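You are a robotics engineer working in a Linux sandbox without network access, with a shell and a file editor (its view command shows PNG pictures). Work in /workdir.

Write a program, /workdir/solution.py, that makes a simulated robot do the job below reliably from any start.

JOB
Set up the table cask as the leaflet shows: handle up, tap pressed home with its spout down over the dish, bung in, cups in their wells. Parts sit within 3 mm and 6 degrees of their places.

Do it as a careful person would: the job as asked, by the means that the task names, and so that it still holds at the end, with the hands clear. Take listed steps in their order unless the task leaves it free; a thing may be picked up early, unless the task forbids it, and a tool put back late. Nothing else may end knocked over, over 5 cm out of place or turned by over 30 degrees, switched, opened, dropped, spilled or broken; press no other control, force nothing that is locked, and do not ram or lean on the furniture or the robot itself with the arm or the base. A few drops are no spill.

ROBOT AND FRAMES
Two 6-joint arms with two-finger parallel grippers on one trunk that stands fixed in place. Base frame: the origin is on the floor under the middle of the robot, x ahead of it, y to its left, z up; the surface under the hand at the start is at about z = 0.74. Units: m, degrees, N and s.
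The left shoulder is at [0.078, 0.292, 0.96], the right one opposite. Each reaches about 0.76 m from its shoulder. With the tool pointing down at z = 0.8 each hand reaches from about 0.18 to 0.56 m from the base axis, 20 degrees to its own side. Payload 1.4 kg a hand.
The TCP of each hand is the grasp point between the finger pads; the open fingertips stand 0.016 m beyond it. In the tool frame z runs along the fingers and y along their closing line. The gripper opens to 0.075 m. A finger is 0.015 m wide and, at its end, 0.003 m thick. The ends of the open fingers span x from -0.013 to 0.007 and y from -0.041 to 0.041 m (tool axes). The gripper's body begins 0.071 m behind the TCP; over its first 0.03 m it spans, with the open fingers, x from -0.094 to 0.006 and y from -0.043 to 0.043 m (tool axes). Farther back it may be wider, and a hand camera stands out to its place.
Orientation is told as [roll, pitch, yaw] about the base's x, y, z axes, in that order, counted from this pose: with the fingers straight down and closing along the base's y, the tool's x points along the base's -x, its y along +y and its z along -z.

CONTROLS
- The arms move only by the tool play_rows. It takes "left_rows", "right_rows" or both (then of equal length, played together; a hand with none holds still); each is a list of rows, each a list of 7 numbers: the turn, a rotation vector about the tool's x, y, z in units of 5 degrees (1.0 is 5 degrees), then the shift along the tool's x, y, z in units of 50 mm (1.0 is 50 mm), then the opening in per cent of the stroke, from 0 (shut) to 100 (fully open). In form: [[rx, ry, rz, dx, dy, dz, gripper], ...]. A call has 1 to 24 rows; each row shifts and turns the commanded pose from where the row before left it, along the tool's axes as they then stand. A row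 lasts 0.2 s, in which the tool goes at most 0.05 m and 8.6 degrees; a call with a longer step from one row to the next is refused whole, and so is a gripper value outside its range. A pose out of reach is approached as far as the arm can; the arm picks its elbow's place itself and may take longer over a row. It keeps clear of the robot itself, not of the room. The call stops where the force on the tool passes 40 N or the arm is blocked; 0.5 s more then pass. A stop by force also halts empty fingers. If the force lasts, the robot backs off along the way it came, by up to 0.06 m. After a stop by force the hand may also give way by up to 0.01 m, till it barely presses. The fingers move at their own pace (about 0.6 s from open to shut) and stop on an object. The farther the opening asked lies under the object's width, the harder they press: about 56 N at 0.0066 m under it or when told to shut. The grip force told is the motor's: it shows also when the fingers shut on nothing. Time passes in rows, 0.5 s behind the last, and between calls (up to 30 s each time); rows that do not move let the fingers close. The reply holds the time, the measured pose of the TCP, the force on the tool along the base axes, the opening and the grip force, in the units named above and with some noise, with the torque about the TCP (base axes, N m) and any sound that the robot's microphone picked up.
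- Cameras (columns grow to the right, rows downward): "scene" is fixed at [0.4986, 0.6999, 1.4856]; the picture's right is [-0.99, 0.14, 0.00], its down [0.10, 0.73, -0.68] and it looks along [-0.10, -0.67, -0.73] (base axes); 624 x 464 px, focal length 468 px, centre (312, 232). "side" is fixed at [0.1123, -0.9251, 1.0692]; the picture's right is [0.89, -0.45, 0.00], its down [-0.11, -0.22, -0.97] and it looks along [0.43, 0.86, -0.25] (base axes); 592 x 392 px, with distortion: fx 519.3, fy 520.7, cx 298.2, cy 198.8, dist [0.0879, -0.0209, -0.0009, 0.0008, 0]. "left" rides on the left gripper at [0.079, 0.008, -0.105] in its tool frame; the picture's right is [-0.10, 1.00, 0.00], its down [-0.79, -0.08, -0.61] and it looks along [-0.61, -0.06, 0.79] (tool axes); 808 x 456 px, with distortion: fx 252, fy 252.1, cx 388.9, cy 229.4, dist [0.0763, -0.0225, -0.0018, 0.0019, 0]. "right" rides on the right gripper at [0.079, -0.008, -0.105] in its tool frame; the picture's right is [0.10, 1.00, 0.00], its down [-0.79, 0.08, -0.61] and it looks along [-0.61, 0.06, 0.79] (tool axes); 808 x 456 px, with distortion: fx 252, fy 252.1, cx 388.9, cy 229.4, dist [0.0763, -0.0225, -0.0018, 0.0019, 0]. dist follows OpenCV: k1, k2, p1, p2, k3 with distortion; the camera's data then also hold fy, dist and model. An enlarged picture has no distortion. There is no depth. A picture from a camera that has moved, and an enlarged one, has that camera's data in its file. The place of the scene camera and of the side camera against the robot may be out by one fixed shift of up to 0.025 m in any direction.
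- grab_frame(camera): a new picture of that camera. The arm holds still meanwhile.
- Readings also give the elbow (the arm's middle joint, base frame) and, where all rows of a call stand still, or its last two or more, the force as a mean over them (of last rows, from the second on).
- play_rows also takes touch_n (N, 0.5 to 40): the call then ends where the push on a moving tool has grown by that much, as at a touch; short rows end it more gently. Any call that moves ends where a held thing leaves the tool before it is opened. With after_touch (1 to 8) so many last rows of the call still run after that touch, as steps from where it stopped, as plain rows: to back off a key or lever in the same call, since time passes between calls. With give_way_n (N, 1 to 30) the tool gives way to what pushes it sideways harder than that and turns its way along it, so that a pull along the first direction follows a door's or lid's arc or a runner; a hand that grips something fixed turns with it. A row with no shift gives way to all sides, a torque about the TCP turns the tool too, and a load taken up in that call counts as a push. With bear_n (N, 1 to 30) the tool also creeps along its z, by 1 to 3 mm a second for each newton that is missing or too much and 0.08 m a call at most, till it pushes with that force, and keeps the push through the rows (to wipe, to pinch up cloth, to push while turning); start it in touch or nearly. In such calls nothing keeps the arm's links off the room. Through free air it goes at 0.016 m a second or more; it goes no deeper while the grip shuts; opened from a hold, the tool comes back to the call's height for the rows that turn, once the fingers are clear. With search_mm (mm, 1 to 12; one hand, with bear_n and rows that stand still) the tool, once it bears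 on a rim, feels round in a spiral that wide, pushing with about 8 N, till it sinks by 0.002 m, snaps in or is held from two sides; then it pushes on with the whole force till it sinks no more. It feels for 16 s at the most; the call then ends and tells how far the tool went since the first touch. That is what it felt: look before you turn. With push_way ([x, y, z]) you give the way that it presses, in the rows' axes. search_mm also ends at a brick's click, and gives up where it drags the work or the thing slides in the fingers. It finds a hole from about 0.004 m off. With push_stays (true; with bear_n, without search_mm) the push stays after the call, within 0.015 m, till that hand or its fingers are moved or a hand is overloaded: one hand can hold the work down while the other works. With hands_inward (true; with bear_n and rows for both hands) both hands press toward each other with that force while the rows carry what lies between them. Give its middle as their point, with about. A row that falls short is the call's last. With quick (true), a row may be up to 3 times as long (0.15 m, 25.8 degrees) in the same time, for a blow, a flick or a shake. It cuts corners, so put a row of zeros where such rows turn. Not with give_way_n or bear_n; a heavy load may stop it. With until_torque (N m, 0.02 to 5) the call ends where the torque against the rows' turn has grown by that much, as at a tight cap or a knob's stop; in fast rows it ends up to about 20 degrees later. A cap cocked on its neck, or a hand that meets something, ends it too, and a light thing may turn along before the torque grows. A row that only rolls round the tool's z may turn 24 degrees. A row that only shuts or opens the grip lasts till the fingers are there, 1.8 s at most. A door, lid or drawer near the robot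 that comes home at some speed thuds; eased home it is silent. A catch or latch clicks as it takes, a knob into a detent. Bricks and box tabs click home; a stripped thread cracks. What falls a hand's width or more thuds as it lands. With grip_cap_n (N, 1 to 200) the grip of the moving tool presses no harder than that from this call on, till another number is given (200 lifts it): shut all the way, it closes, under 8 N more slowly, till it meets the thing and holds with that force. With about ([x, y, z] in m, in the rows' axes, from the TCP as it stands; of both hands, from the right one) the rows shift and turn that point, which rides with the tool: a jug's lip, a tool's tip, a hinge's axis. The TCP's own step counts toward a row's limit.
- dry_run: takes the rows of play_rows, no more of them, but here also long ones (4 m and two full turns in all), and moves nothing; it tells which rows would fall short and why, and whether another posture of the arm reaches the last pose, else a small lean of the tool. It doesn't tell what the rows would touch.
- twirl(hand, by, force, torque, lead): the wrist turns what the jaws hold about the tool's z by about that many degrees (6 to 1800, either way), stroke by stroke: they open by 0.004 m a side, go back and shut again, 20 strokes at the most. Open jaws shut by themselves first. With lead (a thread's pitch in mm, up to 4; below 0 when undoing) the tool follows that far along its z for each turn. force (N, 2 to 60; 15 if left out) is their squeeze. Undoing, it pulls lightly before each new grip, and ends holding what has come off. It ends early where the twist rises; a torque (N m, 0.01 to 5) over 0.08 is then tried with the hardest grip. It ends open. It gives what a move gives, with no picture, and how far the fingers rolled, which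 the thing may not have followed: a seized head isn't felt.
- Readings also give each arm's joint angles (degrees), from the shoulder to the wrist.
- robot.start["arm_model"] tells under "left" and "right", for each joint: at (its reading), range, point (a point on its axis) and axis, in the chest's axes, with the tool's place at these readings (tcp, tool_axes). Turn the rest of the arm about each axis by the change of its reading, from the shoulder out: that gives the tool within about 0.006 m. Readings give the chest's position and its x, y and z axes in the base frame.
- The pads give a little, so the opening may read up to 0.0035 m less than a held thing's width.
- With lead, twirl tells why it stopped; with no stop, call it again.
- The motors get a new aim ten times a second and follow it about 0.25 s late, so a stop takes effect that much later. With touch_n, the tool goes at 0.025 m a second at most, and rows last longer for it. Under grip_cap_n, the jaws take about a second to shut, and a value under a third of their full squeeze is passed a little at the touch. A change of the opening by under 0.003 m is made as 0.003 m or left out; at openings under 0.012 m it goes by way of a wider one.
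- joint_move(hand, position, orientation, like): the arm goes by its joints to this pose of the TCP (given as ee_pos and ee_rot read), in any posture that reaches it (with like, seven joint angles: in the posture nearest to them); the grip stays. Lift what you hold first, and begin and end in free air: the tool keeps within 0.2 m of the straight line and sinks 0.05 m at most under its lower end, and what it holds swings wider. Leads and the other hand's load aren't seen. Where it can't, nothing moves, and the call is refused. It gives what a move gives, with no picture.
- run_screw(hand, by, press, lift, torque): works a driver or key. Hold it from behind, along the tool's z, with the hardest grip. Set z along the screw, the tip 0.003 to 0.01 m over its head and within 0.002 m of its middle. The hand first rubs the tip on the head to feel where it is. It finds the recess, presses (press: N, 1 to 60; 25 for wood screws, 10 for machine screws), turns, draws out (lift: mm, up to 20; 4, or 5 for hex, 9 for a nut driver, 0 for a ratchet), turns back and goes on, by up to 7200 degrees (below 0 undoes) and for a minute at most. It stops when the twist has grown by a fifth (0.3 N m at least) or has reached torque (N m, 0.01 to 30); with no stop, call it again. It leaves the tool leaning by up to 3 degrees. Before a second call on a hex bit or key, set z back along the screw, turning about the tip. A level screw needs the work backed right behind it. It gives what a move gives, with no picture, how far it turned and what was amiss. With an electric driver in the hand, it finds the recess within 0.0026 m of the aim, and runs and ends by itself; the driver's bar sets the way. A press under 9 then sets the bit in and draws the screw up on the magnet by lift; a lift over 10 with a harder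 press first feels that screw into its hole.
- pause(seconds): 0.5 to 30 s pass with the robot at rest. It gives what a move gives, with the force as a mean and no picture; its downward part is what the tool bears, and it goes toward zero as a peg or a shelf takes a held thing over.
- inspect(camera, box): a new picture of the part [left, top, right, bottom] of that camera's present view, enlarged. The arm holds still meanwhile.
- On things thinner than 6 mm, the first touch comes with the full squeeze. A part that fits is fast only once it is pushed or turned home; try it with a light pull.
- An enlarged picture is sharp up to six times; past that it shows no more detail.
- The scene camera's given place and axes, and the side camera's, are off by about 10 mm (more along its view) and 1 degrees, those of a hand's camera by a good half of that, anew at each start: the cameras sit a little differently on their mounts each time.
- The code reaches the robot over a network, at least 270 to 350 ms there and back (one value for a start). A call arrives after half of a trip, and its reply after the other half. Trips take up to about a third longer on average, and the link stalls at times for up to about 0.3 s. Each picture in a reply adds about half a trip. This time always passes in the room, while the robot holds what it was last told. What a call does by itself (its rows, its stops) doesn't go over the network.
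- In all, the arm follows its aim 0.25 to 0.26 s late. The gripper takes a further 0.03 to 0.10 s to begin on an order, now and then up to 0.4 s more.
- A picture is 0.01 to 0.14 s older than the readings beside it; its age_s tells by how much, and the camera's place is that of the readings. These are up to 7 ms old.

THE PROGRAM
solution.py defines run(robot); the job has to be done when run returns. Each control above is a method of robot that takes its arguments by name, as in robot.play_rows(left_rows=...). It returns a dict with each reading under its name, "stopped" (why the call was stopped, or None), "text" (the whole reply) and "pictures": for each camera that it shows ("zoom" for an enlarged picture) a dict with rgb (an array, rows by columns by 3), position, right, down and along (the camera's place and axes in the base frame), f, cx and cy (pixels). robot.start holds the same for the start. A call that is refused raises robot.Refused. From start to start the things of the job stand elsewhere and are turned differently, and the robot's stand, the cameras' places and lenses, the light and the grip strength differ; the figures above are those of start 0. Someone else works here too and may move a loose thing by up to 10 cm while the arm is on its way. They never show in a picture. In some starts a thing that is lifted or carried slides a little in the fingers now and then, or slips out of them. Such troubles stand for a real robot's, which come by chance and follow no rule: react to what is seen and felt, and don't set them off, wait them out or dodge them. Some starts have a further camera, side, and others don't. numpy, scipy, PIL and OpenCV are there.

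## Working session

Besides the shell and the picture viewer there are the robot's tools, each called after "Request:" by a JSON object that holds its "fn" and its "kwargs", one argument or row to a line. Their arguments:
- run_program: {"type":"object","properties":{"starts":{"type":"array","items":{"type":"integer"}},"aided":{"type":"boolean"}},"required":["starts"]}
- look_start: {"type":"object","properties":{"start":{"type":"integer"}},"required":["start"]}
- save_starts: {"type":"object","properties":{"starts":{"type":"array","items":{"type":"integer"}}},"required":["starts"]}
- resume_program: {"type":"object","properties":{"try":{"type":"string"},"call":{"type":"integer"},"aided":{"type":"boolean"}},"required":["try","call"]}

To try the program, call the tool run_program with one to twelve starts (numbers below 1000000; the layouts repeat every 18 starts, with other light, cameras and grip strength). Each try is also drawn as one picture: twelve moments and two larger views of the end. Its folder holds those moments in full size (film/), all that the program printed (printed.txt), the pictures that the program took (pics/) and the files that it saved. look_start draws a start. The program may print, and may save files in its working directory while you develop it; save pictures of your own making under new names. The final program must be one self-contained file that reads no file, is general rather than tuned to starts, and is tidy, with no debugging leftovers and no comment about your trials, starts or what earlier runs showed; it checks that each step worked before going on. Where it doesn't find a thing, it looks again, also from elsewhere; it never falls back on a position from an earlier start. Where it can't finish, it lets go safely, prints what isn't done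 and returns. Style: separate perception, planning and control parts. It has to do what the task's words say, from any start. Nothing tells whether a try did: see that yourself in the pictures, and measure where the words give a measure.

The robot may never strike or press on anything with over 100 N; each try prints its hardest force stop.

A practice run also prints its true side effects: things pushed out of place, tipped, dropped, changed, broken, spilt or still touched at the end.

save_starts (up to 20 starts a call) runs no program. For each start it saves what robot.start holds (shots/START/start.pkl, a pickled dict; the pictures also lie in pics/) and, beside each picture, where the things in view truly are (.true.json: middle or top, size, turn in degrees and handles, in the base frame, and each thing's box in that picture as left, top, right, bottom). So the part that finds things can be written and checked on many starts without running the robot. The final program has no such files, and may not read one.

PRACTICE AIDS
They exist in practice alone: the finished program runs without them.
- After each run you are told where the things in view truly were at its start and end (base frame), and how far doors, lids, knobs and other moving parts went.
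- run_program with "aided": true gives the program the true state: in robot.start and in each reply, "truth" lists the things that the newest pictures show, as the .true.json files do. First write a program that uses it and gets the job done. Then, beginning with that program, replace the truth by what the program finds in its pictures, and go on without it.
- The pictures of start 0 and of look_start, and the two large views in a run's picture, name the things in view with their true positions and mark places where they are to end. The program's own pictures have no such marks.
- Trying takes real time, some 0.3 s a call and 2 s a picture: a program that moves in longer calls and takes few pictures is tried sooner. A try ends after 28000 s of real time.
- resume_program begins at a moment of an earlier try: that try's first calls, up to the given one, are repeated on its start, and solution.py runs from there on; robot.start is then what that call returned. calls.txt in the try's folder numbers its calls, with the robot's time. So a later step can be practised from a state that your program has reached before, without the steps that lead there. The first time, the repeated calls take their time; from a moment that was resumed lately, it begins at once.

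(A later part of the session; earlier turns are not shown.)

```bash
cd /workdir; cat src/40_world.py src/45_eyes.py
```

```text
# ======================================================================================
# Perception: one Kalman filter for where the cameras, the hands and the things truly are
# ======================================================================================

class Guess:
    """An uncertain pose. slope tells its small motion for each number of the filter."""

    __array_ufunc__ = None

    def __init__(self, T, slope):
        self.T, self.slope = T, slope

    def __matmul__(self, other):
        if isinstance(other, Guess):
            return Guess(self.T @ other.T, adjoint(inverse(other.T)) @ self.slope + other.slope)
        return Guess(self.T @ other, adjoint(inverse(other)) @ self.slope)

    def inverse(self):
        return Guess(inverse(self.T), -adjoint(self.T) @ self.slope)


class Block:
    """Six numbers of the filter, which correct a pose or six joint angles."""

    def __init__(self, value, first):
        self.value = value
        self.span = slice(first, first + 6)
        self.slope = np.eye(6, Filter.SIZE, first)

    def guess(self):
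        return Guess(self.value, self.slope)

    def correct(self, step):
        self.value = self.value @ twist_pose(step) if self.value.ndim == 2 else self.value + step


class Filter:
    SIZE = 6 * 28
    FIT_FLOOR = spread(0.12, 0.06)

    def __init__(self):
        self.cov = np.zeros((self.SIZE, self.SIZE))
        self.blocks = []

    def add(self, value, cov):
        self.blocks.append(Block(value, 6 * len(self.blocks)))
        self.reset(self.blocks[-1], value, cov)
        return self.blocks[-1]

    def reset(self, block, value, cov):
        block.value = value
        self.cov[block.span] = self.cov[:, block.span] = 0
        self.cov[block.span, block.span] = cov

    def assign(self, block, guess):
        rows = guess.slope @ self.cov
        block.value = guess.T
        self.cov[block.span], self.cov[:, block.span] = rows, rows.T
        self.cov[block.span, block.span] = rows @ guess.slope.T

    def loosen(self, block, cov):
        self.cov[block.span, block.span] += cov

    def fade(self, block, kept, deviation):
        """Keeps a share of each of a block's numbers and lets the rest be drawn anew."""
        block.value = block.value * kept
        self.cov[block.span] *= kept[:, None]
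        self.cov[:, block.span] *= kept
        self.loosen(block, np.diag((1 - kept ** 2) * deviation ** 2))

    def cov_of(self, guess):
        return guess.slope @ self.cov @ guess.slope.T

    def learn(self, guess, T, weight, pull=np.zeros(6)):
        """Takes in that the guessed pose was found at T, with weight and pull as in Fit."""
        damp = np.linalg.inv(np.eye(6) + weight @ self.FIT_FLOOR)
        pull = damp @ (weight @ pose_twist(inverse(guess.T) @ T) + pull)
        weight = damp @ weight
        shared = self.cov @ guess.slope.T
        gain = shared @ np.linalg.inv(np.eye(6) + weight @ guess.slope @ shared)
        step = gain @ pull
        self.cov -= gain @ weight @ shared.T
        self.cov = (self.cov + self.cov.T) / 2
        for block in self.blocks:
            block.correct(step[block.span])


class Limb:
    """What is known about one arm: its readings, and how its true pose differs from them."""

    PLAY = np.array([0.22, 0, 0, 0.03, 0.06, 0.05]) * DEG
    WANDER = np.array([0.1, 0.06, 0.06, 0.14, 0.14, 0.1]) * DEG

    def __init__(self, name, filter_, start):
        self.name, self.filter = name, filter_
        self.sign = 1 if name == 'right' else -1
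        points = start['arm_model'][name]['point']
        self.root = shift(np.round(np.add(start['chest position'], [*points[0][:2], points[1][2]]), 3))
        self.base = filter_.add(self.root @ at(3, 0, 0) @ spin(Y, -0.9 * DEG),
                                spread((9, 6, 3), (0.25, 0.25, 0.3)))
        self.zero = filter_.add(np.array([0, 0.35, 0.25, 0, 0, 0]) * DEG,
                                np.diag(np.array([0.5, 0.4, 0.4, 2.2, 2, 2.4]) * DEG) ** 2)
        self.wander = filter_.add(np.zeros(6), np.diag(self.WANDER ** 2))
        self.slack = np.zeros(6)
        self.held = None
        self.reading = self.read(start)
        self.note(start)

    def read_tool(self, reply):
        R = Rotation.from_euler('xyz', reply[self.name + '_ee_rot'], degrees=True).as_matrix()
        return pose(R * [-1, 1, -1], reply[self.name + '_ee_pos'])

    def read(self, reply):
        """Joint angles as read, made finer with the reading of the tool's place."""
        a = reply[self.name + '_joint angles']
        q = np.array([self.sign * a[0], a[1], a[3], a[4], self.sign * (a[5] - 90), self.sign * a[6]]) * DEG
        frames = self.root @ link_frames(q)
        J = jacobian(frames, frames[6, :3, 3])[:3]
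        miss = np.subtract(reply[self.name + '_ee_pos'], frames[6, :3, 3])
        return q + J.T @ np.linalg.solve(J @ J.T + 0.05 ** 2 * np.eye(3), miss)

    def note(self, reply, passed=()):
        """Takes new readings, reached by way of the joint angles passed."""
        change = np.zeros(6)
        for q in [*passed, self.read(reply)]:
            step = q - self.reading
            slack = np.clip(self.slack - step, -self.PLAY, self.PLAY)
            change += norm(step) / (40 * DEG) + abs(slack - self.slack) / (0.8 * DEG)
            self.reading, self.slack = q, slack
        self.filter.fade(self.wander, np.exp(-change), self.WANDER)
        self.opening = reply[self.name + '_grip_width']

    def load_torques(self, frames):
        if self.held is None:
            return np.zeros(frames.shape[:-3] + (6,))
        centre = apply(self.held.place.value, self.held.kind.middle)
        point = frames[..., 6, :3, :3] @ centre + frames[..., 6, :3, 3]
        return joint_torques(frames, point, self.held.kind.mass * GRAVITY)

    def error(self, q):
        """True joint angles less their readings, play apart, at about the angles q."""
        frames = link_frames(q)
        return self.zero.value + self.wander.value + sag(own_weight(frames) + self.load_torques(frames))

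    @property
    def q(self):
        return self.reading + self.slack + self.error(self.reading)

    def frames(self, q=None):
        return self.base.value @ link_frames(self.q if q is None else q)

    @property
    def tool(self):
        return self.frames()[6]

    def guess(self):
        frames = link_frames(self.q)
        J = adjoint(pose(frames[6, :3, :3].T)) @ jacobian(frames, frames[6, :3, 3])
        return self.base.guess() @ Guess(frames[6], J @ (self.zero.slope + self.wander.slope))

    def solve(self, tool):
        """True joint angles for true tool poses."""
        return joint_angles(inverse(self.base.value) @ tool)

    def margin(self, q):
        """How far the joints are from their limits; below zero where q can't be reached."""
        q = q - self.zero.value
        return np.nan_to_num(np.minimum(q - JOINT_LOW, JOINT_HIGH - q).min(-1), nan=-1)


class Thing:
    """A thing on the table or, with its place given from the tool, in a hand."""

    def __init__(self, kind, filter_):
        self.kind, self.filter = kind, filter_
        self.place = filter_.add(np.eye(4), np.zeros((6, 6)))
        self.known = False
        self.limb = None

    def guess(self):
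        return self.place.guess() if self.limb is None else self.limb.guess() @ self.place.guess()

    @property
    def T(self):
        return self.place.value if self.limb is None else self.limb.tool @ self.place.value

    @property
    def middle(self):
        return apply(self.T, self.kind.middle)

    def own_cov(self, T, shifts, turns):
        """Covariance of a motion about the middle along the axes that T is given in."""
        A = adjoint(inverse(T) @ shift(apply(T, self.kind.middle)))
        cov = A @ spread(shifts, turns) @ A.T
        if self.kind.round:
            cov[5] = cov[:, 5] = 0
        return cov

    def put(self, T, shifts, turns):
        """Starts afresh from the pose T; the deviations are in millimetres and degrees."""
        self.let_go()
        self.known = True
        self.filter.reset(self.place, T, self.own_cov(T, shifts, turns))

    def loosen(self, shifts, turns):
        self.filter.loosen(self.place, self.own_cov(self.place.value, shifts, turns))

    def take(self, limb):
        self.filter.assign(self.place, limb.guess().inverse() @ self.guess())
        self.limb, limb.held = limb, self

    def let_go(self):
        if self.limb is not None:
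            self.filter.assign(self.place, self.guess())
            self.limb.held = None
            self.limb = None


class Camera:
    def __init__(self, name, data, filter_, limb=None, limb_told=np.eye(4)):
        self.name, self.limb = name, limb
        self.size = np.array(data['rgb'].shape[1::-1])
        self.f, self.centre = data['f'], np.array([data['cx'], data['cy']])
        self.bend = data.get('dist', (0, 0))[:2]
        told = inverse(limb_told) @ Picture(data).told
        self.mount = filter_.add(told, spread(5, 0.5) if limb else spread((16, 16, 20), 0.8))

    def guess(self):
        return self.mount.guess() if self.limb is None else self.limb.guess() @ self.mount.guess()

    @property
    def T(self):
        return self.mount.value if self.limb is None else self.limb.tool @ self.mount.value

    def pixels(self, points):
        """Where points in the camera's frame are in its whole picture."""
        xy = points[..., :2] / np.maximum(points[..., 2:], 0.01)
        r2 = np.minimum(np.sum(xy ** 2, -1, keepdims=True), 3)
        return xy * (1 + self.bend[0] * r2 + self.bend[1] * r2 ** 2) * self.f + self.centre

    def holds(self, points):
        pixels = self.pixels(points)
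        return np.all((pixels > 0) & (pixels < self.size), -1) & (points[..., 2] > 0.03)

    def box_around(self, points):
        """The least sharp box of the picture's own shape around points in the camera's frame."""
        pixels = np.clip(self.pixels(points), 0, self.size)
        low, high = pixels.min(0), pixels.max(0)
        size = np.floor(self.size * np.clip(((high - low) / self.size).max(), 1 / 6, 1))
        corner = np.floor(np.clip((low + high - size) / 2, 0, self.size - size))
        return [int(v) for v in (*corner, *(corner + size))]


class World:
    KIT = [PLINTH, LEAFLET, CASK, RACK, BLOCK, SADDLE, SADDLE, DISH, TAP, BUNG, CUP, CUP, CUP, CUP]

    def __init__(self, start):
        self.filter = Filter()
        self.limbs = [Limb(name, self.filter, start) for name in ('left', 'right')]
        self.hand_cameras = {limb: Camera(limb.name, start['pictures'][limb.name], self.filter, limb,
                                          limb.read_tool(start)) for limb in self.limbs}
        self.fixed_cameras = [Camera(name, start['pictures'][name], self.filter)
                              for name in ('scene', 'side') if name in start['pictures']]
        self.cameras = self.fixed_cameras + list(self.hand_cameras.values())
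        self.things = [Thing(kind, self.filter) for kind in self.KIT]

    def all(self, kind):
        return [thing for thing in self.things if thing.kind is kind]

    def one(self, kind):
        return self.all(kind)[0]

    def known(self):
        return [thing for thing in self.things if thing.known]

    def other(self, limb):
        return self.limbs[self.limbs[0] is limb]

    def screens(self, camera, view=None):
        """A function that gives all that stands before the camera, one thing left out.

        With view, a hand camera's pose, its own arm is left out too.
        """
        C = inverse(camera.T if view is None else view)
        triangles = {thing: apply(C @ thing.T, thing.kind.mesh.triangles) for thing in self.known()}
        triangles[TRUNK] = apply(C, TRUNK.mesh.triangles)
        balls = []
        for limb in self.limbs:
            own = limb is camera.limb
            frames = C @ limb.frames()
            hand = finger_mesh(limb.opening + 2 * MM * (limb.held is not None)) + CARRIAGE
            triangles[limb] = apply(inverse(camera.mount.value) if own else frames[6], hand.triangles)
            if not own or view is None:
                balls.append(np.c_[ball_centres(frames), BALL_RADII][BALL_LINKS < (3 if own else 7)])

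        def screen(thing=None):
            return Screen(np.concatenate([t for key, t in triangles.items() if key is not thing]),
                          np.concatenate(balls))
        return screen


# ======================================================================================
# Perception: measuring things that are about where they are thought to be
# ======================================================================================

GOOD_MATCH = 0.6
CUBE = np.array(list(itertools.product((-1, 1), repeat=3)))


class Eyes:
    def __init__(self, robot, world):
        self.robot, self.world, self.filter = robot, world, world.filter
        self.rng = np.random.default_rng(0)

    def zoom(self, camera, points=None):
        """A picture of these points of the room, or of all that the camera sees."""
        box_ = [0, 0, *map(int, camera.size)]
        if points is not None:
            box_ = camera.box_around(apply(inverse(camera.T), points))
        return Picture(self.robot.inspect(camera=camera.name, box=box_)['pictures']['zoom'])

    def find_mount(self, limb):
        """Learns how the hand's camera sits from the edges of its own empty fingers."""
        camera = self.world.hand_cameras[limb]
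        fingers = finger_mesh(limb.opening, FINGER[3:])
        reach = apply(limb.tool, fingers.ends.reshape(-1, 3))
        picture = self.zoom(camera, np.concatenate([reach + corner * 12 * MM for corner in CUBE]))
        guess = camera.mount.guess().inverse()
        fit = fit_mesh(fingers, picture, guess.T, self.filter.cov_of(guess), None, self.rng)
        if fit and fit.match > GOOD_MATCH:
            self.filter.learn(guess, fit.T, fit.weight / 4, fit.pull / 4)
            return True
        return False

    def fit(self, thing, camera, picture, screen):
        guess = camera.guess().inverse() @ thing.guess()
        return guess, fit_mesh(thing.kind.mesh, picture, guess.T, self.filter.cov_of(guess), screen, self.rng)

    def measure(self, camera, picture, wanted=()):
        """Learns from the things in a picture. Gives the match of each that is well in sight."""
        matches = {}
        screen = self.world.screens(camera)
        for thing in self.world.known():
            if thing not in wanted and thing.kind not in (PLINTH, CASK, SADDLE):
                continue
            T = inverse(camera.T) @ thing.T
            points = apply(T, thing.kind.points)
            if not np.any(picture.holds(picture.project(points)) & (points[:, 2] > 0)):
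                continue
            outline = Outline(thing.kind.mesh, T, picture, screen(thing))
            if outline.length < 90 or outline.share < (0.3 if thing.kind.radius < 0.04 else 0.08):
                continue
            guess, fit = self.fit(thing, camera, picture, screen(thing))
            matches[thing] = fit.match if fit else 0
            if matches[thing] > GOOD_MATCH:
                self.filter.learn(guess, fit.T, fit.weight, fit.pull)
                screen = self.world.screens(camera)
        return matches

    def in_sight(self, camera, thing, view=None):
        """The share of a thing that a camera sees, or would see from the pose view."""
        points = apply(inverse(camera.T if view is None else view) @ thing.T, thing.kind.points)
        return np.mean(camera.holds(points) & ~self.world.screens(camera, view)(thing).hides(points))

    def look(self, thing, also=(), spot=None, cameras=None):
        """Measures a thing, and its neighbours also, with each camera that sees it.

        The pictures take in the point spot too. Gives the thing's match in each of them.
        """
        matches = []
        for camera in cameras or self.world.cameras:
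            if self.in_sight(camera, thing) < 0.15:
                continue
            guess = camera.guess().inverse() @ thing.guess()
            rim = 12 * MM + 2.5 * np.sqrt(np.trace(self.filter.cov_of(guess)[:3, :3]))
            points = apply(thing.T, thing.kind.points)
            if spot is not None:
                points = np.r_[points, spot + CUBE * 12 * MM]
            picture = self.zoom(camera, np.concatenate([points + corner * rim for corner in unit(CUBE)]))
            found = self.measure(camera, picture, (thing, *also))
            if thing in found:
                matches.append(found[thing])
        return matches

    def doubt(self, thing, base=None, point=(0, 0, 0)):
        """Covariance of a point of a thing, in the room's axes, as against the thing base."""
        guess = thing.guess() @ shift(point)
        R = guess.T[:3, :3]
        if base is not None:
            guess = base.guess().inverse() @ guess
        return R @ self.filter.cov_of(guess)[:3, :3] @ R.T
```

```bash
cd /workdir; cat src/60_space.py src/62_grasps.py src/64_plan.py
```

```text
# ======================================================================================
# Planning: free space and routes through it
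# ======================================================================================

FAR = 35 * MM
ARM_ROOM = 4 * MM
TRAVEL_ROOM = 30 * MM
TABLE_GRAZE = 2 * MM


def solid_gap(solids, poses, points, radii=0):
    """Least distance, up to FAR, of some solids from points or balls given in each of the poses."""
    gaps = np.full(len(poses), FAR)
    radii = np.broadcast_to(radii, len(points))
    middle = points.mean(0)
    centres = poses[:, :3, :3] @ middle + poses[:, :3, 3]
    reach = (norm(points - middle) + radii).max() + FAR
    for solid in solids:
        near = np.flatnonzero(solid.box_distance(centres) < reach)
        if len(near):
            moved = apply(poses[near].astype(np.float32), points.astype(np.float32))
            distance = solid.box_distance(moved) - radii
            close = distance < np.minimum(gaps[near], FAR)[:, None]
            distance[close] = solid.distance(moved[close]) - np.broadcast_to(radii, close.shape)[close]
            gaps[near] = np.minimum(gaps[near], distance.min(1))
    return gaps


def hand_gap(gap, tools, openings):
    """Least distance of the fingers and the hand's body from what the function gap measures."""
    jaw = np.multiply.outer(openings, Y / 2)
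    body = ARM_BALLS[6]
    return np.min([gap(tools, body[:, :3], body[:, 3] + ARM_ROOM)]
                  + [gap(tools @ shift(side * jaw), points) for side, points in FINGER_POINTS.items()], 0)


def body_gap(solids, T):
    """The function that measures distances from some solids at the pose T."""
    return lambda poses, *balls: solid_gap(solids, inverse(T) @ poses, *balls)


@functools.cache
def finger_solids(*openings):
    """Solids that cover the fingers at all of these openings, given in millimetres."""
    return [Solid([np.split(finger_mesh(opening * MM, part).triangles, 2)[side] for opening in openings])
            for part in (FINGER[1:4], FINGER[3:]) for side in (0, 1)]


class Space:
    """What one arm may run into: the table, the things, the trunk, itself and the other arm.

    other_q and jaws, if given, stand for the other arm's joint angles and for its openings.
    """

    def __init__(self, world, limb, without=(), other_q=None, jaws=None):
        self.limb = limb
        other = world.other(limb)
        frames = other.frames(other_q)
        jaws = np.round(np.array(jaws or [other.opening]) / MM)
        self.gaps = [body_gap(finger_solids(*jaws), frames[6]), body_gap(TRUNK.solids, np.eye(4))]
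        self.gaps += [body_gap(thing.kind.solids, thing.T) for thing in world.known()
                      if thing not in without and thing.limb is not limb]
        self.other = ball_centres(frames)

    def gap(self, poses, points, radii=0):
        heights = poses[:, 2, :3] @ points.T + poses[:, 2, 3:] - radii
        gaps = [heights.min(1) - TABLE_Z + TABLE_GRAZE] + [gap(poses, points, radii) for gap in self.gaps]
        gaps = np.min(gaps, 0)
        reach = (norm(points) + radii).max() + BALL_RADII + FAR
        near = norm(poses[:, None, :3, 3] - self.other) < reach
        for j in np.flatnonzero(near.any(0)):
            k = near[:, j]
            centres = np.einsum('nij,ni->nj', poses[k, :3, :3], self.other[j] - poses[k, :3, 3])
            apart = cdist(centres, points) - radii - BALL_RADII[j] - ARM_ROOM
            gaps[k] = np.minimum(gaps[k], apart.min(1))
        return gaps

    def clearance(self, q, openings, load=None):
        """Least distance of the arm from anything, for a stack of joint angles.

        load are the points, in the tool's frame, of what the hand carries.
        """
        frames = self.limb.frames(q)
        gaps = [hand_gap(self.gap, frames[:, 6], openings)]
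        for link in (2, 3, 4):
            balls = ARM_BALLS[link]
            gaps.append(self.gap(frames[:, link], balls[:, :3], balls[:, 3] + ARM_ROOM))
        centres = ball_centres(frames)
        hand, upper = BALL_LINKS == 6, BALL_LINKS < 3
        apart = norm(centres[:, hand, None] - centres[:, None, upper])
        gaps.append(4 * (apart - BALL_RADII[hand, None] - BALL_RADII[upper]).min((1, 2)))
        if load is not None:
            gaps.append(self.gap(frames[:, 6], load))
        return np.min(gaps, 0)


JOINT_REACH = np.array([0.5, 0.5, 0.4, 0.25, 0.2, 0.14])


def joint_distance(a, b):
    """About how far the hand's farthest point goes between two sets of joint angles."""
    return norm((a - b) * JOINT_REACH)


def route(space, start, goal, opening, load, rng):
    """Joint angles that lead from start to goal well clear of everything, or None."""
    ends = np.array([start, goal])
    end_gaps = space.clearance(ends, opening, load)

    def free(q):
        near_ends = (end_gaps - 2 * MM + 0.12 * joint_distance(q[:, None], ends)).min(1)
        return space.clearance(q, opening, load) > np.minimum(near_ends, room)

    def open_between(a, b):
        return free(np.linspace(a, b, 3 + int(joint_distance(a, b) / (14 * MM)))[1:-1]).all()

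    for count, noise, room in ((60, 0.5, TRAVEL_ROOM), (150, 1, 20 * MM), (400, 1.5, 12 * MM)):
        share = np.clip(rng.uniform(-0.5, 1.5, (count, 1)), 0, 1)
        tools = space.limb.frames(start + share * (goal - start))[:, 6]
        inward = unit(space.limb.root[:3, 3] - tools[:, :3, 3]) * [1, 1, 0]
        size = rng.uniform(0.1, 1, (count, 1))
        tools[:, :3, 3] += size * (0.2 * Z + inward * rng.uniform(0, 0.15, (count, 1)))
        q = space.limb.solve(tools) + size * noise * rng.normal(size=(count, 6)) * 15 * DEG
        q = q[space.limb.margin(q) > 0]
        nodes = np.r_[ends, q[free(q)]]
        lengths = joint_distance(nodes[:, None], nodes) + 0.03
        lengths *= 1 + noise * lengths
        checked = set()
        while len(checked) < 2 * count:
            before = dijkstra(lengths, indices=1, return_predecessors=True)[1]
            if before[0] < 0:
                break
            chain = [0]
            while chain[-1] != 1:
                chain.append(before[chain[-1]])
            for a, b in zip(chain, chain[1:]):
                if (a, b) not in checked:
                    checked.add((a, b))
                    if not open_between(nodes[a], nodes[b]):
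                        lengths[a, b] = lengths[b, a] = np.inf
                        break
            else:
                return nodes[chain]
    return None


# ======================================================================================
# Planning: grasps, and the moves that bring a thing to its seat
# ======================================================================================

JAW_ROOM = 8 * MM
BACK_OFF = 50 * MM
LIFT = 36 * MM


class Grasps:
    """Ways to hold a thing: poses of the tool in the thing's frame, widths of the jaws, costs,
    and the torques that they bear well."""

    def __init__(self, tools, widths, costs, holds):
        self.tools, self.widths = np.asarray(tools), np.asarray(widths)
        self.costs, self.holds = (np.broadcast_to(a, self.widths.shape) for a in (costs, holds))
        self.openings = np.minimum(self.widths + 2 * JAW_ROOM, STROKE)

    def __add__(self, other):
        return Grasps(*(np.concatenate([a, b]) for a, b in zip(self.arrays(), other.arrays())))

    def __getitem__(self, index):
        return Grasps(*(a[index] for a in self.arrays()))

    def arrays(self):
        return self.tools, self.widths, self.costs, self.holds


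def pinches(kind, point, across, widths, depth, best, cost, hold=0.2):
    """Grasps that close along across on a point, which lies depth beyond the TCP.

    All lengths are in millimetres. best is the direction that the fingers should rather point in.
    """
    tilts = np.arange(-180, 180, 10) * DEG
    pad = at(min(0, 0.45 * depth - 5), 0, depth)
    flips = spin(Z, np.array([0] if kind.round else [0, np.pi]))
    tools = (frame(best, across, np.array(point) * MM) @ spin(Y, tilts)[:, None] @ flips @ inverse(pad))
    tools = tools.reshape(-1, 4, 4)
    gap = body_gap(kind.solids, np.eye(4))
    found = np.full(len(tools), np.nan)
    for width in np.arange(widths[-1], widths[0] - 0.1, -1) * MM:
        found[hand_gap(gap, tools, width) > -0.6 * MM] = width
    costs = cost + 0.5 * np.repeat(tilts, len(flips)) ** 2
    grasps = Grasps(tools, found, costs, hold)[np.isfinite(found)]
    return grasps[hand_gap(gap, grasps.tools, grasps.openings) > 1.6 * MM]


@functools.cache
def grasps_of(kind):
    def about_z(degrees):
        return turn(Z * degrees * DEG) @ X

    rows = {
        SADDLE: [((x, 0, z), Y, [12], depth, -Z, cost) for x, z, depth, cost in (
            (0, 33, 4, 0), (26, 41, 4, 0.3), (41, 58, 4, 0.8), (45, 65, 9, 1.5))]
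        + [((x, 0, top - 2 - abs(a) / 10), turn(X * a * DEG) @ Y, [12, 14 + abs(a) / 10], 12, -Z,
            3 + abs(a) / 3 + x / 20) for x, top in ((0, 43.8), (48, 73.7)) for a in (-23, -16, -9, 9, 16, 23)],
        CASK: [((0, 82, z), about_z(a), [15.6], 4, turn(Z * a * DEG) @ -(Y + Z), abs(a) / 40 + (z - 80) / 40)
               for z in (82, 92, 102) for a in (-30, -15, 0, 15, 30)]
        + [((0, -20, z), about_z(a), [24], 11, -Z, (z - 146) / 3, 0.05)
           for z in (146, 147.5, 149) for a in range(0, 180, 15)],
        TAP: [((0, 0, z), about_z(a), [18], depth, -Z, depth / 8)
              for z in (10, 12.5, 15) for depth in (7, 9.5) for a in (80, 100)]
        + [((0, 0, 34), X, [18], depth, -Z, 0) for depth in (6, 9)]
        + [((x, 19, 28), Z, [4.3], 11, -Y, 0.5) for x in (-8, 0, 8)],
        DISH: [((0, 0, 18), X, [48], 10, -Z, 0), ((0, 0, 11), X, [48], 7, -Z, 0.5)],
        CUP: [((0, 0, z), X, [40, 45], depth, -Z, cost) for z, depth, cost in ((40, 3, 0), (42, 8, 0.3))],
        BUNG: [((0, 0, z), X, [22], depth, -Z, cost) for z, depth, cost in ((20, 7, 0), (22, 10, 0.2))]
        + [((0, 0, 5), X, [12.5], 11, Z, 1)],
    }[kind]
    return functools.reduce(Grasps.__add__, (pinches(kind, *row) for row in rows))


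class Stations:
    """For each grasp, the best way for one arm to take or leave a thing at the pose T.

    The thing comes and goes along up. The open hand comes and goes along ways. costs are infinite
    where there is no way.
    """

    def __init__(self, space, kind, T, grasps, up=Z):
        self.space, self.T = space, T
        count = len(grasps.costs)
        tools = ((T @ kind.same)[:, None] @ grasps.tools).reshape(-1, 4, 4)
        openings, widths = (np.tile(a, len(kind.same)) for a in (grasps.openings, grasps.widths))
        costs = self.rate(tools, openings, np.zeros(len(tools)))
        levers = norm((apply(T, kind.middle) - tools[:, :3, 3])[:, :2])
        for share in (1, 0.5):
            costs = self.rate(shift(up * LIFT * share) @ tools, widths, costs)
        ways = np.zeros((len(tools), 3))
        best = np.full(len(tools), np.inf)
        for rise in (0, 1, 9):
            way = unit(rise * Z - tools[:, :3, 2])
            tried = np.where(costs + 0.1 * rise ** 0.5 < best - 0.2, costs + 0.1 * rise ** 0.5, np.inf)
            for share in (1, 0.5, 0.2):
                tried = self.rate(shift(way * BACK_OFF * share) @ tools, openings, tried,
                                  body_gap(kind.solids, T))
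            ways[tried < best], best = way[tried < best], np.minimum(tried, best)
        best += (levers * kind.mass * norm(GRAVITY) / np.tile(grasps.holds, len(kind.same))) ** 2
        pick = best.reshape(-1, count).argmin(0) * count + np.arange(count)
        self.tools, self.ways, self.costs = tools[pick], ways[pick], best[pick]

    def rate(self, tools, openings, costs, own_gap=None):
        """The costs, raised to those of having the tool at these poses."""
        limb = self.space.limb
        costs = costs.copy()
        k = np.flatnonzero(np.isfinite(costs))
        q = limb.solve(tools[k])
        margins = limb.margin(q)
        costs[k[margins <= 0]] = np.inf
        k, q, margins = k[margins > 0], q[margins > 0], margins[margins > 0]
        if len(k):
            gaps = self.space.clearance(q, openings[k])
            if own_gap:
                gaps = np.minimum(gaps, hand_gap(own_gap, tools[k], openings[k]))
            strain = 10 / (1 + margins / (2 * DEG)) + 0.4 * np.sum(q[:, 3:] ** 2 * [0.3, 1, 0.3], 1)
            cramp = 8 * MM / np.maximum(gaps, 0.1 * MM)
            costs[k] = np.maximum(costs[k], np.where(gaps > 1.2 * MM, strain + cramp, np.inf))
        return costs


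class Stop:
    """A pose on a thing's way, with each arm's Stations for bringing it there and for taking it on."""

    def __init__(self, T, bring, take, cost=0.0, in_air=False):
        self.T, self.bring, self.take, self.cost, self.in_air = T, bring, take, cost, in_air


class OneGrasp:
    """Stands for Stations where only the grasp k is of use."""

    def __init__(self, T, grasps, k, cost=0.0):
        self.tools, self.ways = T @ grasps.tools, np.zeros((len(grasps.costs), 3))
        self.costs = np.where(np.arange(len(grasps.costs)) == k, cost, np.inf)


class Move:
    """One carry: an arm takes a thing with the grasp k at one stop and leaves it at another."""

    def __init__(self, limb, grasps, k, source, target, final, cost):
        self.limb, self.final, self.in_air, self.cost = limb, final, target.in_air, cost
        self.width, self.opening = grasps.widths[k], grasps.openings[k]
        take, bring = source.take[limb], target.bring[limb]
        self.grasp, self.take_way = inverse(source.T) @ take.tools[k], take.ways[k]
        self.goal, self.leave_way = bring.tools[k] @ inverse(self.grasp), bring.ways[k]


class Planner:
    TABLE_COST = 4
    HANDOVER_COST = 8

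    def __init__(self, world):
        self.world = world
        self.rng = np.random.default_rng(0)

    def park(self, limb):
        """Joint angles that keep an arm out of the other's way."""
        return np.array([-limb.sign * 75, -15, 100, 80, 0, 0]) * DEG

    def space(self, limb, without=()):
        """An arm's space while the other one is parked."""
        return Space(self.world, limb, without, self.park(self.world.other(limb)))

    def stop(self, thing, T, grasps, up=Z, cost=0.0):
        stations = {limb: Stations(self.space(limb, [thing]), thing.kind, T, grasps, up)
                    for limb in self.world.limbs}
        return Stop(T, stations, stations, cost)

    def handover(self, thing, grasps, k, giver, q):
        """The stop where the giver, at the joint angles q, holds a thing out with the grasp k."""
        tool = giver.frames(q)[6]
        T = tool @ inverse(grasps.tools[k])
        taker = self.world.other(giver)
        space = Space(self.world, taker, [thing], q, [grasps.widths[k], grasps.openings[k]])
        return Stop(T, {giver: OneGrasp(T, grasps, k)},
                    {taker: Stations(space, thing.kind, T, grasps, tool[:3, 2])}, self.HANDOVER_COST, True)

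    def table_stops(self, thing, goal, grasps):
        """Stops on free parts of the table, the handier ones first."""
        kind = thing.kind
        spots = np.c_[self.rng.uniform((0.28, -0.5), (0.62, 0.5), (600, 2)), np.full(600, TABLE_Z + 0.02)]
        room = np.full(len(spots), 0.12)
        for other in self.world.known():
            if other is not thing:
                local = apply(inverse(other.T), spots)
                room = np.min([room] + [solid.distance(local) for solid in other.kind.solids], 0)
        detour = norm(spots - thing.middle) + norm(spots - goal[:3, 3])
        order = np.argsort(detour - 5 * room + self.rng.uniform(0, 0.3, len(spots)))
        for spot in spots[order[room[order] > 0.6 * kind.radius + 15 * MM]]:
            rest = min(kind.stands, key=lambda rest: angle_between(rest[2, :3], thing.T[2, :3]))
            T = (shift(*spot[:2], TABLE_Z) @ spin(Z, self.rng.uniform(0, 2 * np.pi))
                 @ shift(-apply(rest, kind.middle) * [1, 1, 0]) @ rest)
            yield self.stop(thing, T, grasps, cost=self.TABLE_COST)

    def air_stops(self, thing, grasps, stops):
        """Handovers from grasps that can be had at one of the stops to grasps that suit the goal."""
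        givers = [(limb, take.costs + grasps.costs) for stop in stops if stop is not stops[1]
                  for limb, take in stop.take.items() if np.isfinite(take.costs).any()]
        while givers and thing.kind is not CASK:
            giver, costs = givers[int(len(givers) * self.rng.uniform() ** 3)]
            taker = self.world.other(giver)
            wanted = stops[1].bring[taker].costs
            k, j = (np.argmin(c + self.rng.uniform(0, 5, len(c)))
                    for c in (costs, np.where(np.isfinite(wanted), wanted, 99) + grasps.costs))
            tools = pose(Rotation.random(300, self.rng).as_matrix(),
                         self.rng.uniform((0.3, -0.08, 0.92), (0.5, 0.08, 1.1), (300, 3)))
            q = giver.solve(tools)
            met = tools @ inverse(grasps.tools[k]) @ grasps.tools[j]
            ease = np.minimum(giver.margin(q), taker.margin(taker.solve(met)))
            q = q[np.argmax(ease)]
            if ease.max() > 8 * DEG and self.space(giver, [thing]).clearance(q[None], STROKE)[0] >= FAR:
                yield self.handover(thing, grasps, k, giver, q)
            else:
                yield Stop(None, {}, {})

    def next_move(self, thing, goal, up=Z, source_up=Z, direct=False):
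        """The first carry of the cheapest chain that brings a thing to the pose goal, or None."""
        grasps, holder = grasps_of(thing.kind), thing.limb
        if holder:
            k = len(grasps.costs)
            grasps = grasps + Grasps([inverse(thing.place.value)], [holder.opening + 2 * MM], 0, 0.2)
            first = self.handover(thing, grasps, k, holder, holder.q)
            first.take[holder] = first.bring[holder]
        else:
            first = self.stop(thing, thing.T, grasps, source_up)
        stops = [first, self.stop(thing, goal, grasps, up)]

        def carries(a, b):
            return {limb: a.take[limb].costs + b.bring[limb].costs + grasps.costs + b.cost + 0.1
                    for limb in a.take if limb in b.bring}

        if not all(any(np.isfinite(s.costs).any() for s in stop.take.values()) for stop in stops):
            return None
        on_table = self.table_stops(thing, goal, grasps)
        known = {}
        for batch in range(12):
            for a, b in itertools.product(stops, stops):
                if (a, b) not in known:
                    known[a, b] = min((c.min() for c in carries(a, b).values()), default=np.inf)
            lengths = np.array([[known[a, b] for b in stops] for a in stops])
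            total, after = dijkstra(lengths.T, indices=1, return_predecessors=True)
            if direct or total[0] < 8 + 5 * batch:
                break
            stops += itertools.islice(on_table, 12)
            stops += itertools.islice(self.air_stops(thing, grasps, stops), 20 * (batch > 0))
        if after[0] < 0:
            return None
        target = stops[after[0]]
        limb, costs = min(carries(first, target).items(), key=lambda item: item[1].min())
        return Move(limb, grasps, costs.argmin(), first, target, target is stops[1], total[0])
```

```bash
cd /workdir; cat src/70_arm.py src/74_hands.py dev/aid.py dev/x0.py dev/x1.py dev/x3.py build.py
```

```text
# ======================================================================================
# Control: moving a soft arm along true joint angles
# ======================================================================================

STIFFNESS = np.array([80, 80, 80, 10, 10, 10])
FRICTION = np.array([0.4, 0.5, 0.8, 0.85, 0.6, 0.55]) * DEG
FRICTION_PER_LOAD = np.array([0, 0.09, 0, 0, 0, 0]) * DEG
DROOP = np.array([0, 0.17, 0.17, 0.17, 0, 0]) * DEG
EXTRA_DELAY = np.array([0, 0, 0, 0.1, 0.1, 0.1])
ROW_TIME = 0.2
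FAST, SLOW = 0.16, 0.04


class Trouble(Exception):
    """Something did not go as planned; the step can be tried again."""


class Arm:
    """aim are the joint angles that the motors were last told; at is where that should put them."""

    def __init__(self, robot, world, limb):
        self.robot, self.world, self.limb = robot, world, limb
        self.aim = limb.reading
        self.grip = 100.0
        self.reply = robot.start

    def note(self, reply, passed=()):
        self.reply = reply
        for limb in self.world.limbs:
            limb.note(reply, passed if limb is self.limb else ())

    def told_tool(self, aims):
        return self.limb.root @ link_frames(aims)[..., 6, :, :]

    def take_over(self):
        """Gives the arm its present place as an absolute aim, from which the rows then count."""
        self.aim = self.limb.reading
        tool = self.told_tool(self.aim)
        angles = Rotation.from_matrix(tool[:3, :3] * [-1, 1, -1]).as_euler('xyz', degrees=True)
        self.note(self.robot.joint_move(hand=self.limb.name, position=tool[:3, 3].tolist(),
                                        orientation=angles.tolist()))

    def play(self, aims, **options):
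        """Leads the motors through these aims, a row each. Raises Trouble if the arm is stopped."""
        steps = [self.aim]
        for aim in aims:
            move = pose_twist(inverse(self.told_tool(steps[-1])) @ self.told_tool(aim))
            parts = 1 + int(max(norm(move[:3]) / (47 * MM), norm(move[3:]) / (8.1 * DEG)))
            steps += list(np.linspace(steps[-1], aim, parts + 1)[1:])
        tools = self.told_tool(np.array(steps))
        moves = pose_twist(inverse(tools[:-1]) @ tools[1:])
        rows = np.c_[moves[:, 3:] / (5 * DEG), moves[:, :3] / (50 * MM), np.full(len(moves), self.grip)]
        for first in range(0, len(rows), 24):
            last = min(first + 24, len(rows))
            reply = self.robot.play_rows(**{self.limb.name + '_rows': rows[first:last].tolist()}, **options)
            behind = (self.limb.reading - steps[first]) if last - first > 3 else None
            self.note(reply)
            self.aim = steps[last]
            if reply['stopped']:
                self.aim = self.limb.reading
                raise Trouble(reply['stopped'])

    def rest(self, seconds=0.6):
        self.note(self.robot.pause(seconds=seconds))

    def aims(self, q, ways, force=np.zeros(3), point=None):
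        """Aims that bring the joints to the true angles q, each moving the way given by ways.

        With force, the point of the hand (in the tool's frame) also presses with it.
        """
        limb = self.limb
        frames = link_frames(q)
        load = limb.load_torques(frames)
        lag = FRICTION + FRICTION_PER_LOAD * abs(own_weight(frames) + load)
        spot = apply(frames[..., 6, :, :], [np.zeros(3) if point is None else point])[..., 0, :]
        torques = joint_torques(frames, spot, force) - load
        return q - limb.error(q) + ways * (lag + limb.PLAY) - DROOP + torques / STIFFNESS

    def follow(self, path, speed=FAST):
        """Goes from where the arm is through the true joint angles of path."""
        path = np.r_[[self.limb.q], path]
        lengths = np.maximum(joint_distance(path[1:], path[:-1]),
                             norm(np.diff(path[:, 3:], axis=0)) * 0.27)
        total = np.r_[0, np.cumsum(lengths)]
        if total[-1] < 0.2 * MM:
            return
        count = 1 + int(total[-1] / (speed * ROW_TIME))
        paces = np.r_[0.5, np.ones(count), 0.6, 0.3] if speed > SLOW else np.ones(count)
        marks = np.r_[0, np.cumsum(paces)] / paces.sum() * total[-1]
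        q = np.stack([np.interp(marks, total, column) for column in path.T], -1)
        steps = np.diff(q, axis=0)
        ways, way = [], np.zeros(6)
        for step in steps:
            way = np.clip(way + step / (0.12 * DEG), -1, 1)
            ways.append(way)
        ahead = np.r_[steps[1:], np.zeros((1, 6))] * EXTRA_DELAY / ROW_TIME
        self.play(self.aims(q[1:], np.array(ways)) + ahead)

    def line(self, tool):
        """True joint angles along the straight way from the tool's pose to this one."""
        start = self.limb.tool
        move = pose_twist(inverse(start) @ tool)
        shares = np.linspace(0, 1, 3 + int(norm(move[:3]) / (10 * MM)))[1:, None]
        path = self.limb.solve(start @ pose(turn(shares * move[3:]), shares * move[:3]))
        if np.any(self.limb.margin(path) < -1 * DEG):
            raise Trouble('out of reach')
        return path

    def glide(self, tool, speed=SLOW):
        self.follow(self.line(tool), speed)

    def jaws(self, opening, force=200):
        self.grip = float(np.clip(100 * opening / STROKE, 0, 100))
        self.play([self.aim] * 3, grip_cap_n=force)

    def settle(self, tool, point=np.zeros(3), tolerance=1 * MM, tries=4):
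        """Brings a point of the hand to where it would be with the tool at this pose."""
        limb = self.limb
        for _ in range(tries):
            self.rest()
            miss = apply(tool, point) - apply(limb.tool, point)
            if norm(miss) < tolerance:
                return
            steps = limb.solve(tool) - limb.q
            ways = np.where(abs(steps) > 0.15 * DEG, np.sign(steps), 0)
            self.play([self.aims(limb.q + steps * abs(ways), ways)])


# ======================================================================================
# Control: taking, carrying and leaving things
# ======================================================================================

GRIP_FORCES = {CUP: 25, DISH: 25, SADDLE: 8}


class Hands:
    def __init__(self, robot, world, eyes, planner):
        self.world, self.eyes, self.planner = world, eyes, planner
        self.arms = {limb: Arm(robot, world, limb) for limb in world.limbs}

    def travel(self, limb, q):
        held = limb.held
        load = apply(held.place.value, held.kind.points) if held else None
        path = None
        if limb.margin(q) > -1 * DEG:
            path = route(Space(self.world, limb), limb.q, q, limb.opening, load, self.planner.rng)
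        if path is None:
            raise Trouble('no way there')
        self.arms[limb].follow(path[1:])

    def park(self, limb):
        q = self.planner.park(limb)
        if joint_distance(limb.q, q) > 30 * MM:
            self.travel(limb, q)

    def see(self, thing, **options):
        if max(self.eyes.look(thing, **options), default=0) < GOOD_MATCH:
            raise Trouble(f'the {thing.kind.name} is not where it was')

    def pick(self, thing, move, up):
        limb, giver = move.limb, thing.limb
        arm = self.arms[limb]

        def tool(back):
            return shift(move.take_way * back) @ thing.T @ move.grasp

        if not giver:
            self.park(self.world.other(limb))
        arm.jaws(move.opening)
        self.travel(limb, limb.solve(tool(BACK_OFF)))
        arm.rest()
        self.see(thing)
        arm.glide(tool(0.4 * BACK_OFF))
        arm.rest()
        self.see(thing, cameras=[self.world.hand_cameras[limb]])
        arm.glide(tool(0))
        arm.settle(tool(0))
        arm.jaws(0, GRIP_FORCES.get(thing.kind, 200))
        arm.rest()
        if abs(limb.opening + 1.5 * MM - move.width) > 4 * MM:
            raise Trouble(f'the jaws missed the {thing.kind.name}')
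        if giver:
            up = giver.tool[:3, 2]
            self.arms[giver].jaws(giver.opening + 2 * JAW_ROOM + 2 * MM)
        thing.let_go()
        thing.take(limb)
        thing.loosen((1, 2, 1), 3)
        arm.glide(shift(up * LIFT) @ limb.tool)
        if giver:
            self.park(giver)
        arm.rest()
        self.see(thing)

    def release(self, limb, way):
        arm, thing = self.arms[limb], limb.held
        opening = limb.opening + 2 * JAW_ROOM + 2 * MM
        thing.let_go()
        arm.jaws(opening)
        thing.loosen(1, 2)
        arm.glide(shift(way * BACK_OFF) @ limb.tool)
        arm.rest()

    def put_down(self, thing, move):
        limb = thing.limb
        arm = self.arms[limb]

        def tool(height):
            return shift(Z * height) @ move.goal @ inverse(thing.place.value)

        self.travel(limb, limb.solve(tool(0 if move.in_air else LIFT)))
        arm.rest()
        self.see(thing)
        if not move.in_air:
            arm.glide(tool(-3 * MM))
            arm.rest()
            self.release(limb, move.leave_way)
NAMES={'cask plinth':PLINTH,'cask saddle':SADDLE,'table cask':CASK,'wooden bung':BUNG,'drip dish':DISH,'tasting cup':CUP,'brass tap':TAP,'tap block':BLOCK,'saddle rack':RACK}
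np.set_printoptions(precision=3,suppress=True,linewidth=170)
def truth_poses(t):
    k=NAMES[t['name']]; c=np.array(t['centre']); T=shift(c[0],c[1],TABLE_Z)@spin(Z,t['yaw']*DEG)
    if k is SADDLE: return [shift(0,0,0.017)@T]
    if k is CASK: return [T@shift(0,-0.019,0)]
    if k is BUNG and t['tilt']>135: return [T@BUNG.rests[1]]
    if k is BUNG and t['tilt']>45 or k is TAP:
        return [shift(c[0],c[1],TABLE_Z)@spin(Z,a*DEG)@shift(-apply(r,k.middle)*[1,1,0])@r for a in range(0,360,15) for r in (k.rests[:2] if k is TAP else k.rests[2:])]
    return [T]
def aid_world(world,truth,choose=None):
    used=set()
    for t in truth:
        if t['name'] not in NAMES: continue
        k=NAMES[t['name']]; thing=[x for x in world.all(k) if x not in used][0]; used.add(thing)
        G=truth_poses(t); thing.put(G[0] if len(G)==1 else choose(thing,G,t),(1,1,0.3),(0.2,0.2,1))
    if not world.one(RACK).known:
        a,b=[s.T for s in world.all(SADDLE)]; T=a.copy(); T[:3,3]=(a[:3,3]+b[:3,3])/2; T[2,3]=TABLE_Z; world.one(RACK).put(T,(1,1,.3),(.2,.2,1))
    p=world.one(PLINTH).T[:3,3]
    world.one(LEAFLET).put(shift(0.715,p[1],TABLE_Z),5,1)
def load_start(n):
    import pickle,json,glob
    st=pickle.load(open(f'/workdir/shots/{n}/start.pkl','rb')); truth={}
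    for f in glob.glob(f'/workdir/shots/{n}/pics/*.true.json'):
        for t in json.load(open(f))['things']: truth[(t['name'],tuple(t['centre']))]=t
    return st,list(truth.values())
import pickle,time
from PIL import Image
class Rig:
    def __init__(s,robot):
        s.robot=robot; s.w=w=World(robot.start); s.eyes=Eyes(robot,w); s.P=Planner(w); s.H=Hands(robot,w,s.eyes,s.P); s.n=0
        s.truth=None
        def choose(thing,G,t):
            thing.put(G[0],1,1); cam=w.fixed_cameras[0]; s.eyes.look(w.one(PLINTH),cameras=w.fixed_cameras)
            best=None
            for cam in w.fixed_cameras:
                if s.eyes.in_sight(cam,thing)<0.5: continue
                pic=s.eyes.zoom(cam,thing.middle+CUBE*0.04); C=inverse(cam.T)
                for g in G:
                    f=fit_mesh(thing.kind.mesh,pic,C@g,thing.own_cov(g,3,(2,2,6)),None,s.eyes.rng)
                    if f and (best is None or f.merit>best[0]): best=(f.merit,f.match,g)
            print('chose',best and best[:2]); return best[2] if best else G[0]
        aid_world(w,robot.start['truth'],choose)
        for th in w.all(TAP): th.loosen(2,(2,2,6))
        old=s.eyes.measure
        def measure(camera,picture,wanted=()):
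            m=old(camera,picture,wanted); s.n+=1
            if s.loud or any(v<0.75 for v in m.values()): print(f'   [{s.n}] {camera.name}',' '.join(f'{t.kind.name}:{v:.2f}' for t,v in m.items()))
            if s.draw: s.save(camera,picture)
            return m
        s.eyes.measure=measure; s.draw=True; s.loud=False
    def save(s,camera,picture):
        im=np.ascontiguousarray(picture.rgb.copy()); scr=s.w.screens(camera); C=inverse(camera.T)
        for th in s.w.known():
            o=Outline(th.kind.mesh,C@th.T,picture,scr(th),300)
            if len(o)==0: continue
            off,st=edge_peaks(picture,o,3); good=(st*np.exp(-0.5*off**2)).max(1)>0.15
            for u,g in zip(o.pixels,good): cv2.circle(im,tuple(np.round(u*16).astype(int)),12,(0,255,0) if g else (255,0,255),-1,cv2.LINE_AA,4)
        Image.fromarray(im).save(f'v{s.n:03d}.jpg',quality=88)
    def begin(s):
        w=s.w
        for limb in w.limbs:
            print('mount',limb.name,s.eyes.find_mount(limb)); s.H.arms[limb].take_over()
        s.eyes.look(w.one(PLINTH))
        for limb in w.limbs: s.H.park(limb)
        for th in w.known():
            if th.kind is not LEAFLET: s.eyes.look(th,cameras=w.fixed_cameras[:1])
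    def tw(s,A,B):
        "B against A, room axes, mm and deg"
        return np.r_[(B[:3,3]-A[:3,3])/MM,turn_vector(B[:3,:3]@A[:3,:3].T)/DEG].round(1)
def run(robot):
    R=Rig(robot); w,H,P=R.w,R.H,R.P; R.begin(); pl=w.one(PLINTH)
    far=lambda T:-norm(T[:2,3])
    jobs=list(zip(sorted(w.all(SADDLE),key=lambda t:-far(t.T)),sorted(SADDLE_SEATS,key=lambda s:far(pl.T@s))))+[(w.one(DISH),DISH_SEAT)]
    for th,seat in jobs:
        m=P.next_move(th,pl.T@seat); print(th.kind.name,m.limb.name,m.final,m.cost,m.width)
        H.pick(th,m,Z); limb=m.limb; arm=H.arms[limb]
        print('width',limb.opening,'in hand vs plan',R.tw(inverse(m.grasp),th.place.value))
        print('skew',np.arcsin(m.grasp[2,1])/DEG,'contact',m.grasp[:3,3]/MM)
        if th.kind is SADDLE:
          for f in (20,200):
            arm.jaws(0,f); arm.rest(); th.loosen(2,5); H.see(th); print(f,'width',limb.opening,arm.reply[limb.name+'_gripper_force'],'in hand vs plan',R.tw(inverse(m.grasp),th.place.value))
        m=P.next_move(th,pl.T@seat,direct=True); local=inverse(pl.T)@m.goal
        tool=lambda h: shift(Z*h)@pl.T@local@inverse(th.place.value)
        err=lambda tag: print(R.n,tag,R.tw(pl.T@local,th.T),'sd',np.sqrt(np.diag(R.eyes.doubt(th,pl)))/MM)
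        H.travel(limb,limb.solve(tool(LIFT))); arm.rest(); err('arrived'); H.see(th,spot=(pl.T@seat)[:3,3]); err('seen')
        arm.glide(tool(0.016)); arm.rest(); err('hover'); H.see(th,spot=(pl.T@seat)[:3,3]); err('seen')
        for k in range(4): arm.settle(tool(0.016),th.place.value[:3,3],tries=1); arm.rest(); err('settle')
        H.see(th,spot=(pl.T@seat)[:3,3]); err('seen')
        arm.glide(tool(0.006),0.02); arm.rest(); err('down')
        arm.glide(tool(-0.003),0.02); arm.rest(); err('down'); R.eyes.look(th); err('seen')
        if (inverse(pl.T@local)@th.T)[2,3]>0.004:
            T=limb.tool; arm.note(robot.play_rows(**{limb.name+'_rows':[[0,0,0,0,0,0,0]]*3},bear_n=8,search_mm=5,push_way=(T[:3,:3].T@-Z).tolist())); print(arm.reply['text'][:50],arm.reply['stopped'],arm.reply['text'].split('\n')[-2:]); err('search')
            arm.take_over(); th.loosen(1,2); R.eyes.look(th); err('seen')
        H.release(limb,m.leave_way); R.eyes.look(th); err('released')
def run(robot):
    w=World(robot.start); P=Planner(w); out=[]; rng=np.random.default_rng(0)
    for limb in w.limbs[:]:
        arm=Arm(robot,w,limb); arm.take_over()
        tool=shift(0.5,-limb.sign*0.25,0.96)@spin(Y,np.pi-(0.7 if limb.sign>0 else 0.3))@spin(Z,0.3)@spin(X,0.2)
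        arm.follow([limb.solve(tool)]); arm.rest(); q0=limb.reading.copy()
        def rec(*tag): out.append(dict(h=limb.name,tag=tag,aim=arm.aim.copy(),q=limb.reading.copy()))
        A=np.array([0.8,2.4,1.9,1.7,1.3,1.2])*DEG
        def dither(c,amp,per,n,end=0.0,sg=np.array([1,1,-1,1,1,1])):
            k=np.arange(n); s=np.repeat((-1.)**k*(amp+(end-amp)*k/n),per)
            arm.play(np.r_[c+s[:,None]*A*sg,[c,c]])
        dither(q0,1,2,10); rec('first'); bias=arm.aim-limb.reading
        if limb.sign<0:
          for j in range(6):
            for h in np.arange(0.4,1.45,0.13):
                for s in (1,-1):
                    c=limb.reading+bias; rec('before'); d=np.eye(6)[j]*A*h*s
                    arm.play([c,c+d,c,c]); rec('pulse',j,h*s)
        for amp,per,n,end in ((1,2,10,0.3),(1.3,1,20,0.3),(1,1,20,0.4),(1.0,1,8,0.4),(0.8,2,8,0.3)):
            for k in range(8):
                dither(q0+bias+rng.uniform(-1,1,6)*0.8*DEG,amp,per,n,end); rec('dither',amp,per,n,end)
    pickle.dump(out,open('fine.pkl','wb'))
"""python build.py [extra files...]: writes solution.py from src/ and the extras."""
import glob,sys
parts=[open(f).read().strip('\n') for f in sorted(glob.glob('/workdir/src/*.py'))+sys.argv[1:]]
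open('/workdir/solution.py','w').write('\n\n\n'.join(parts)+'\n')
```

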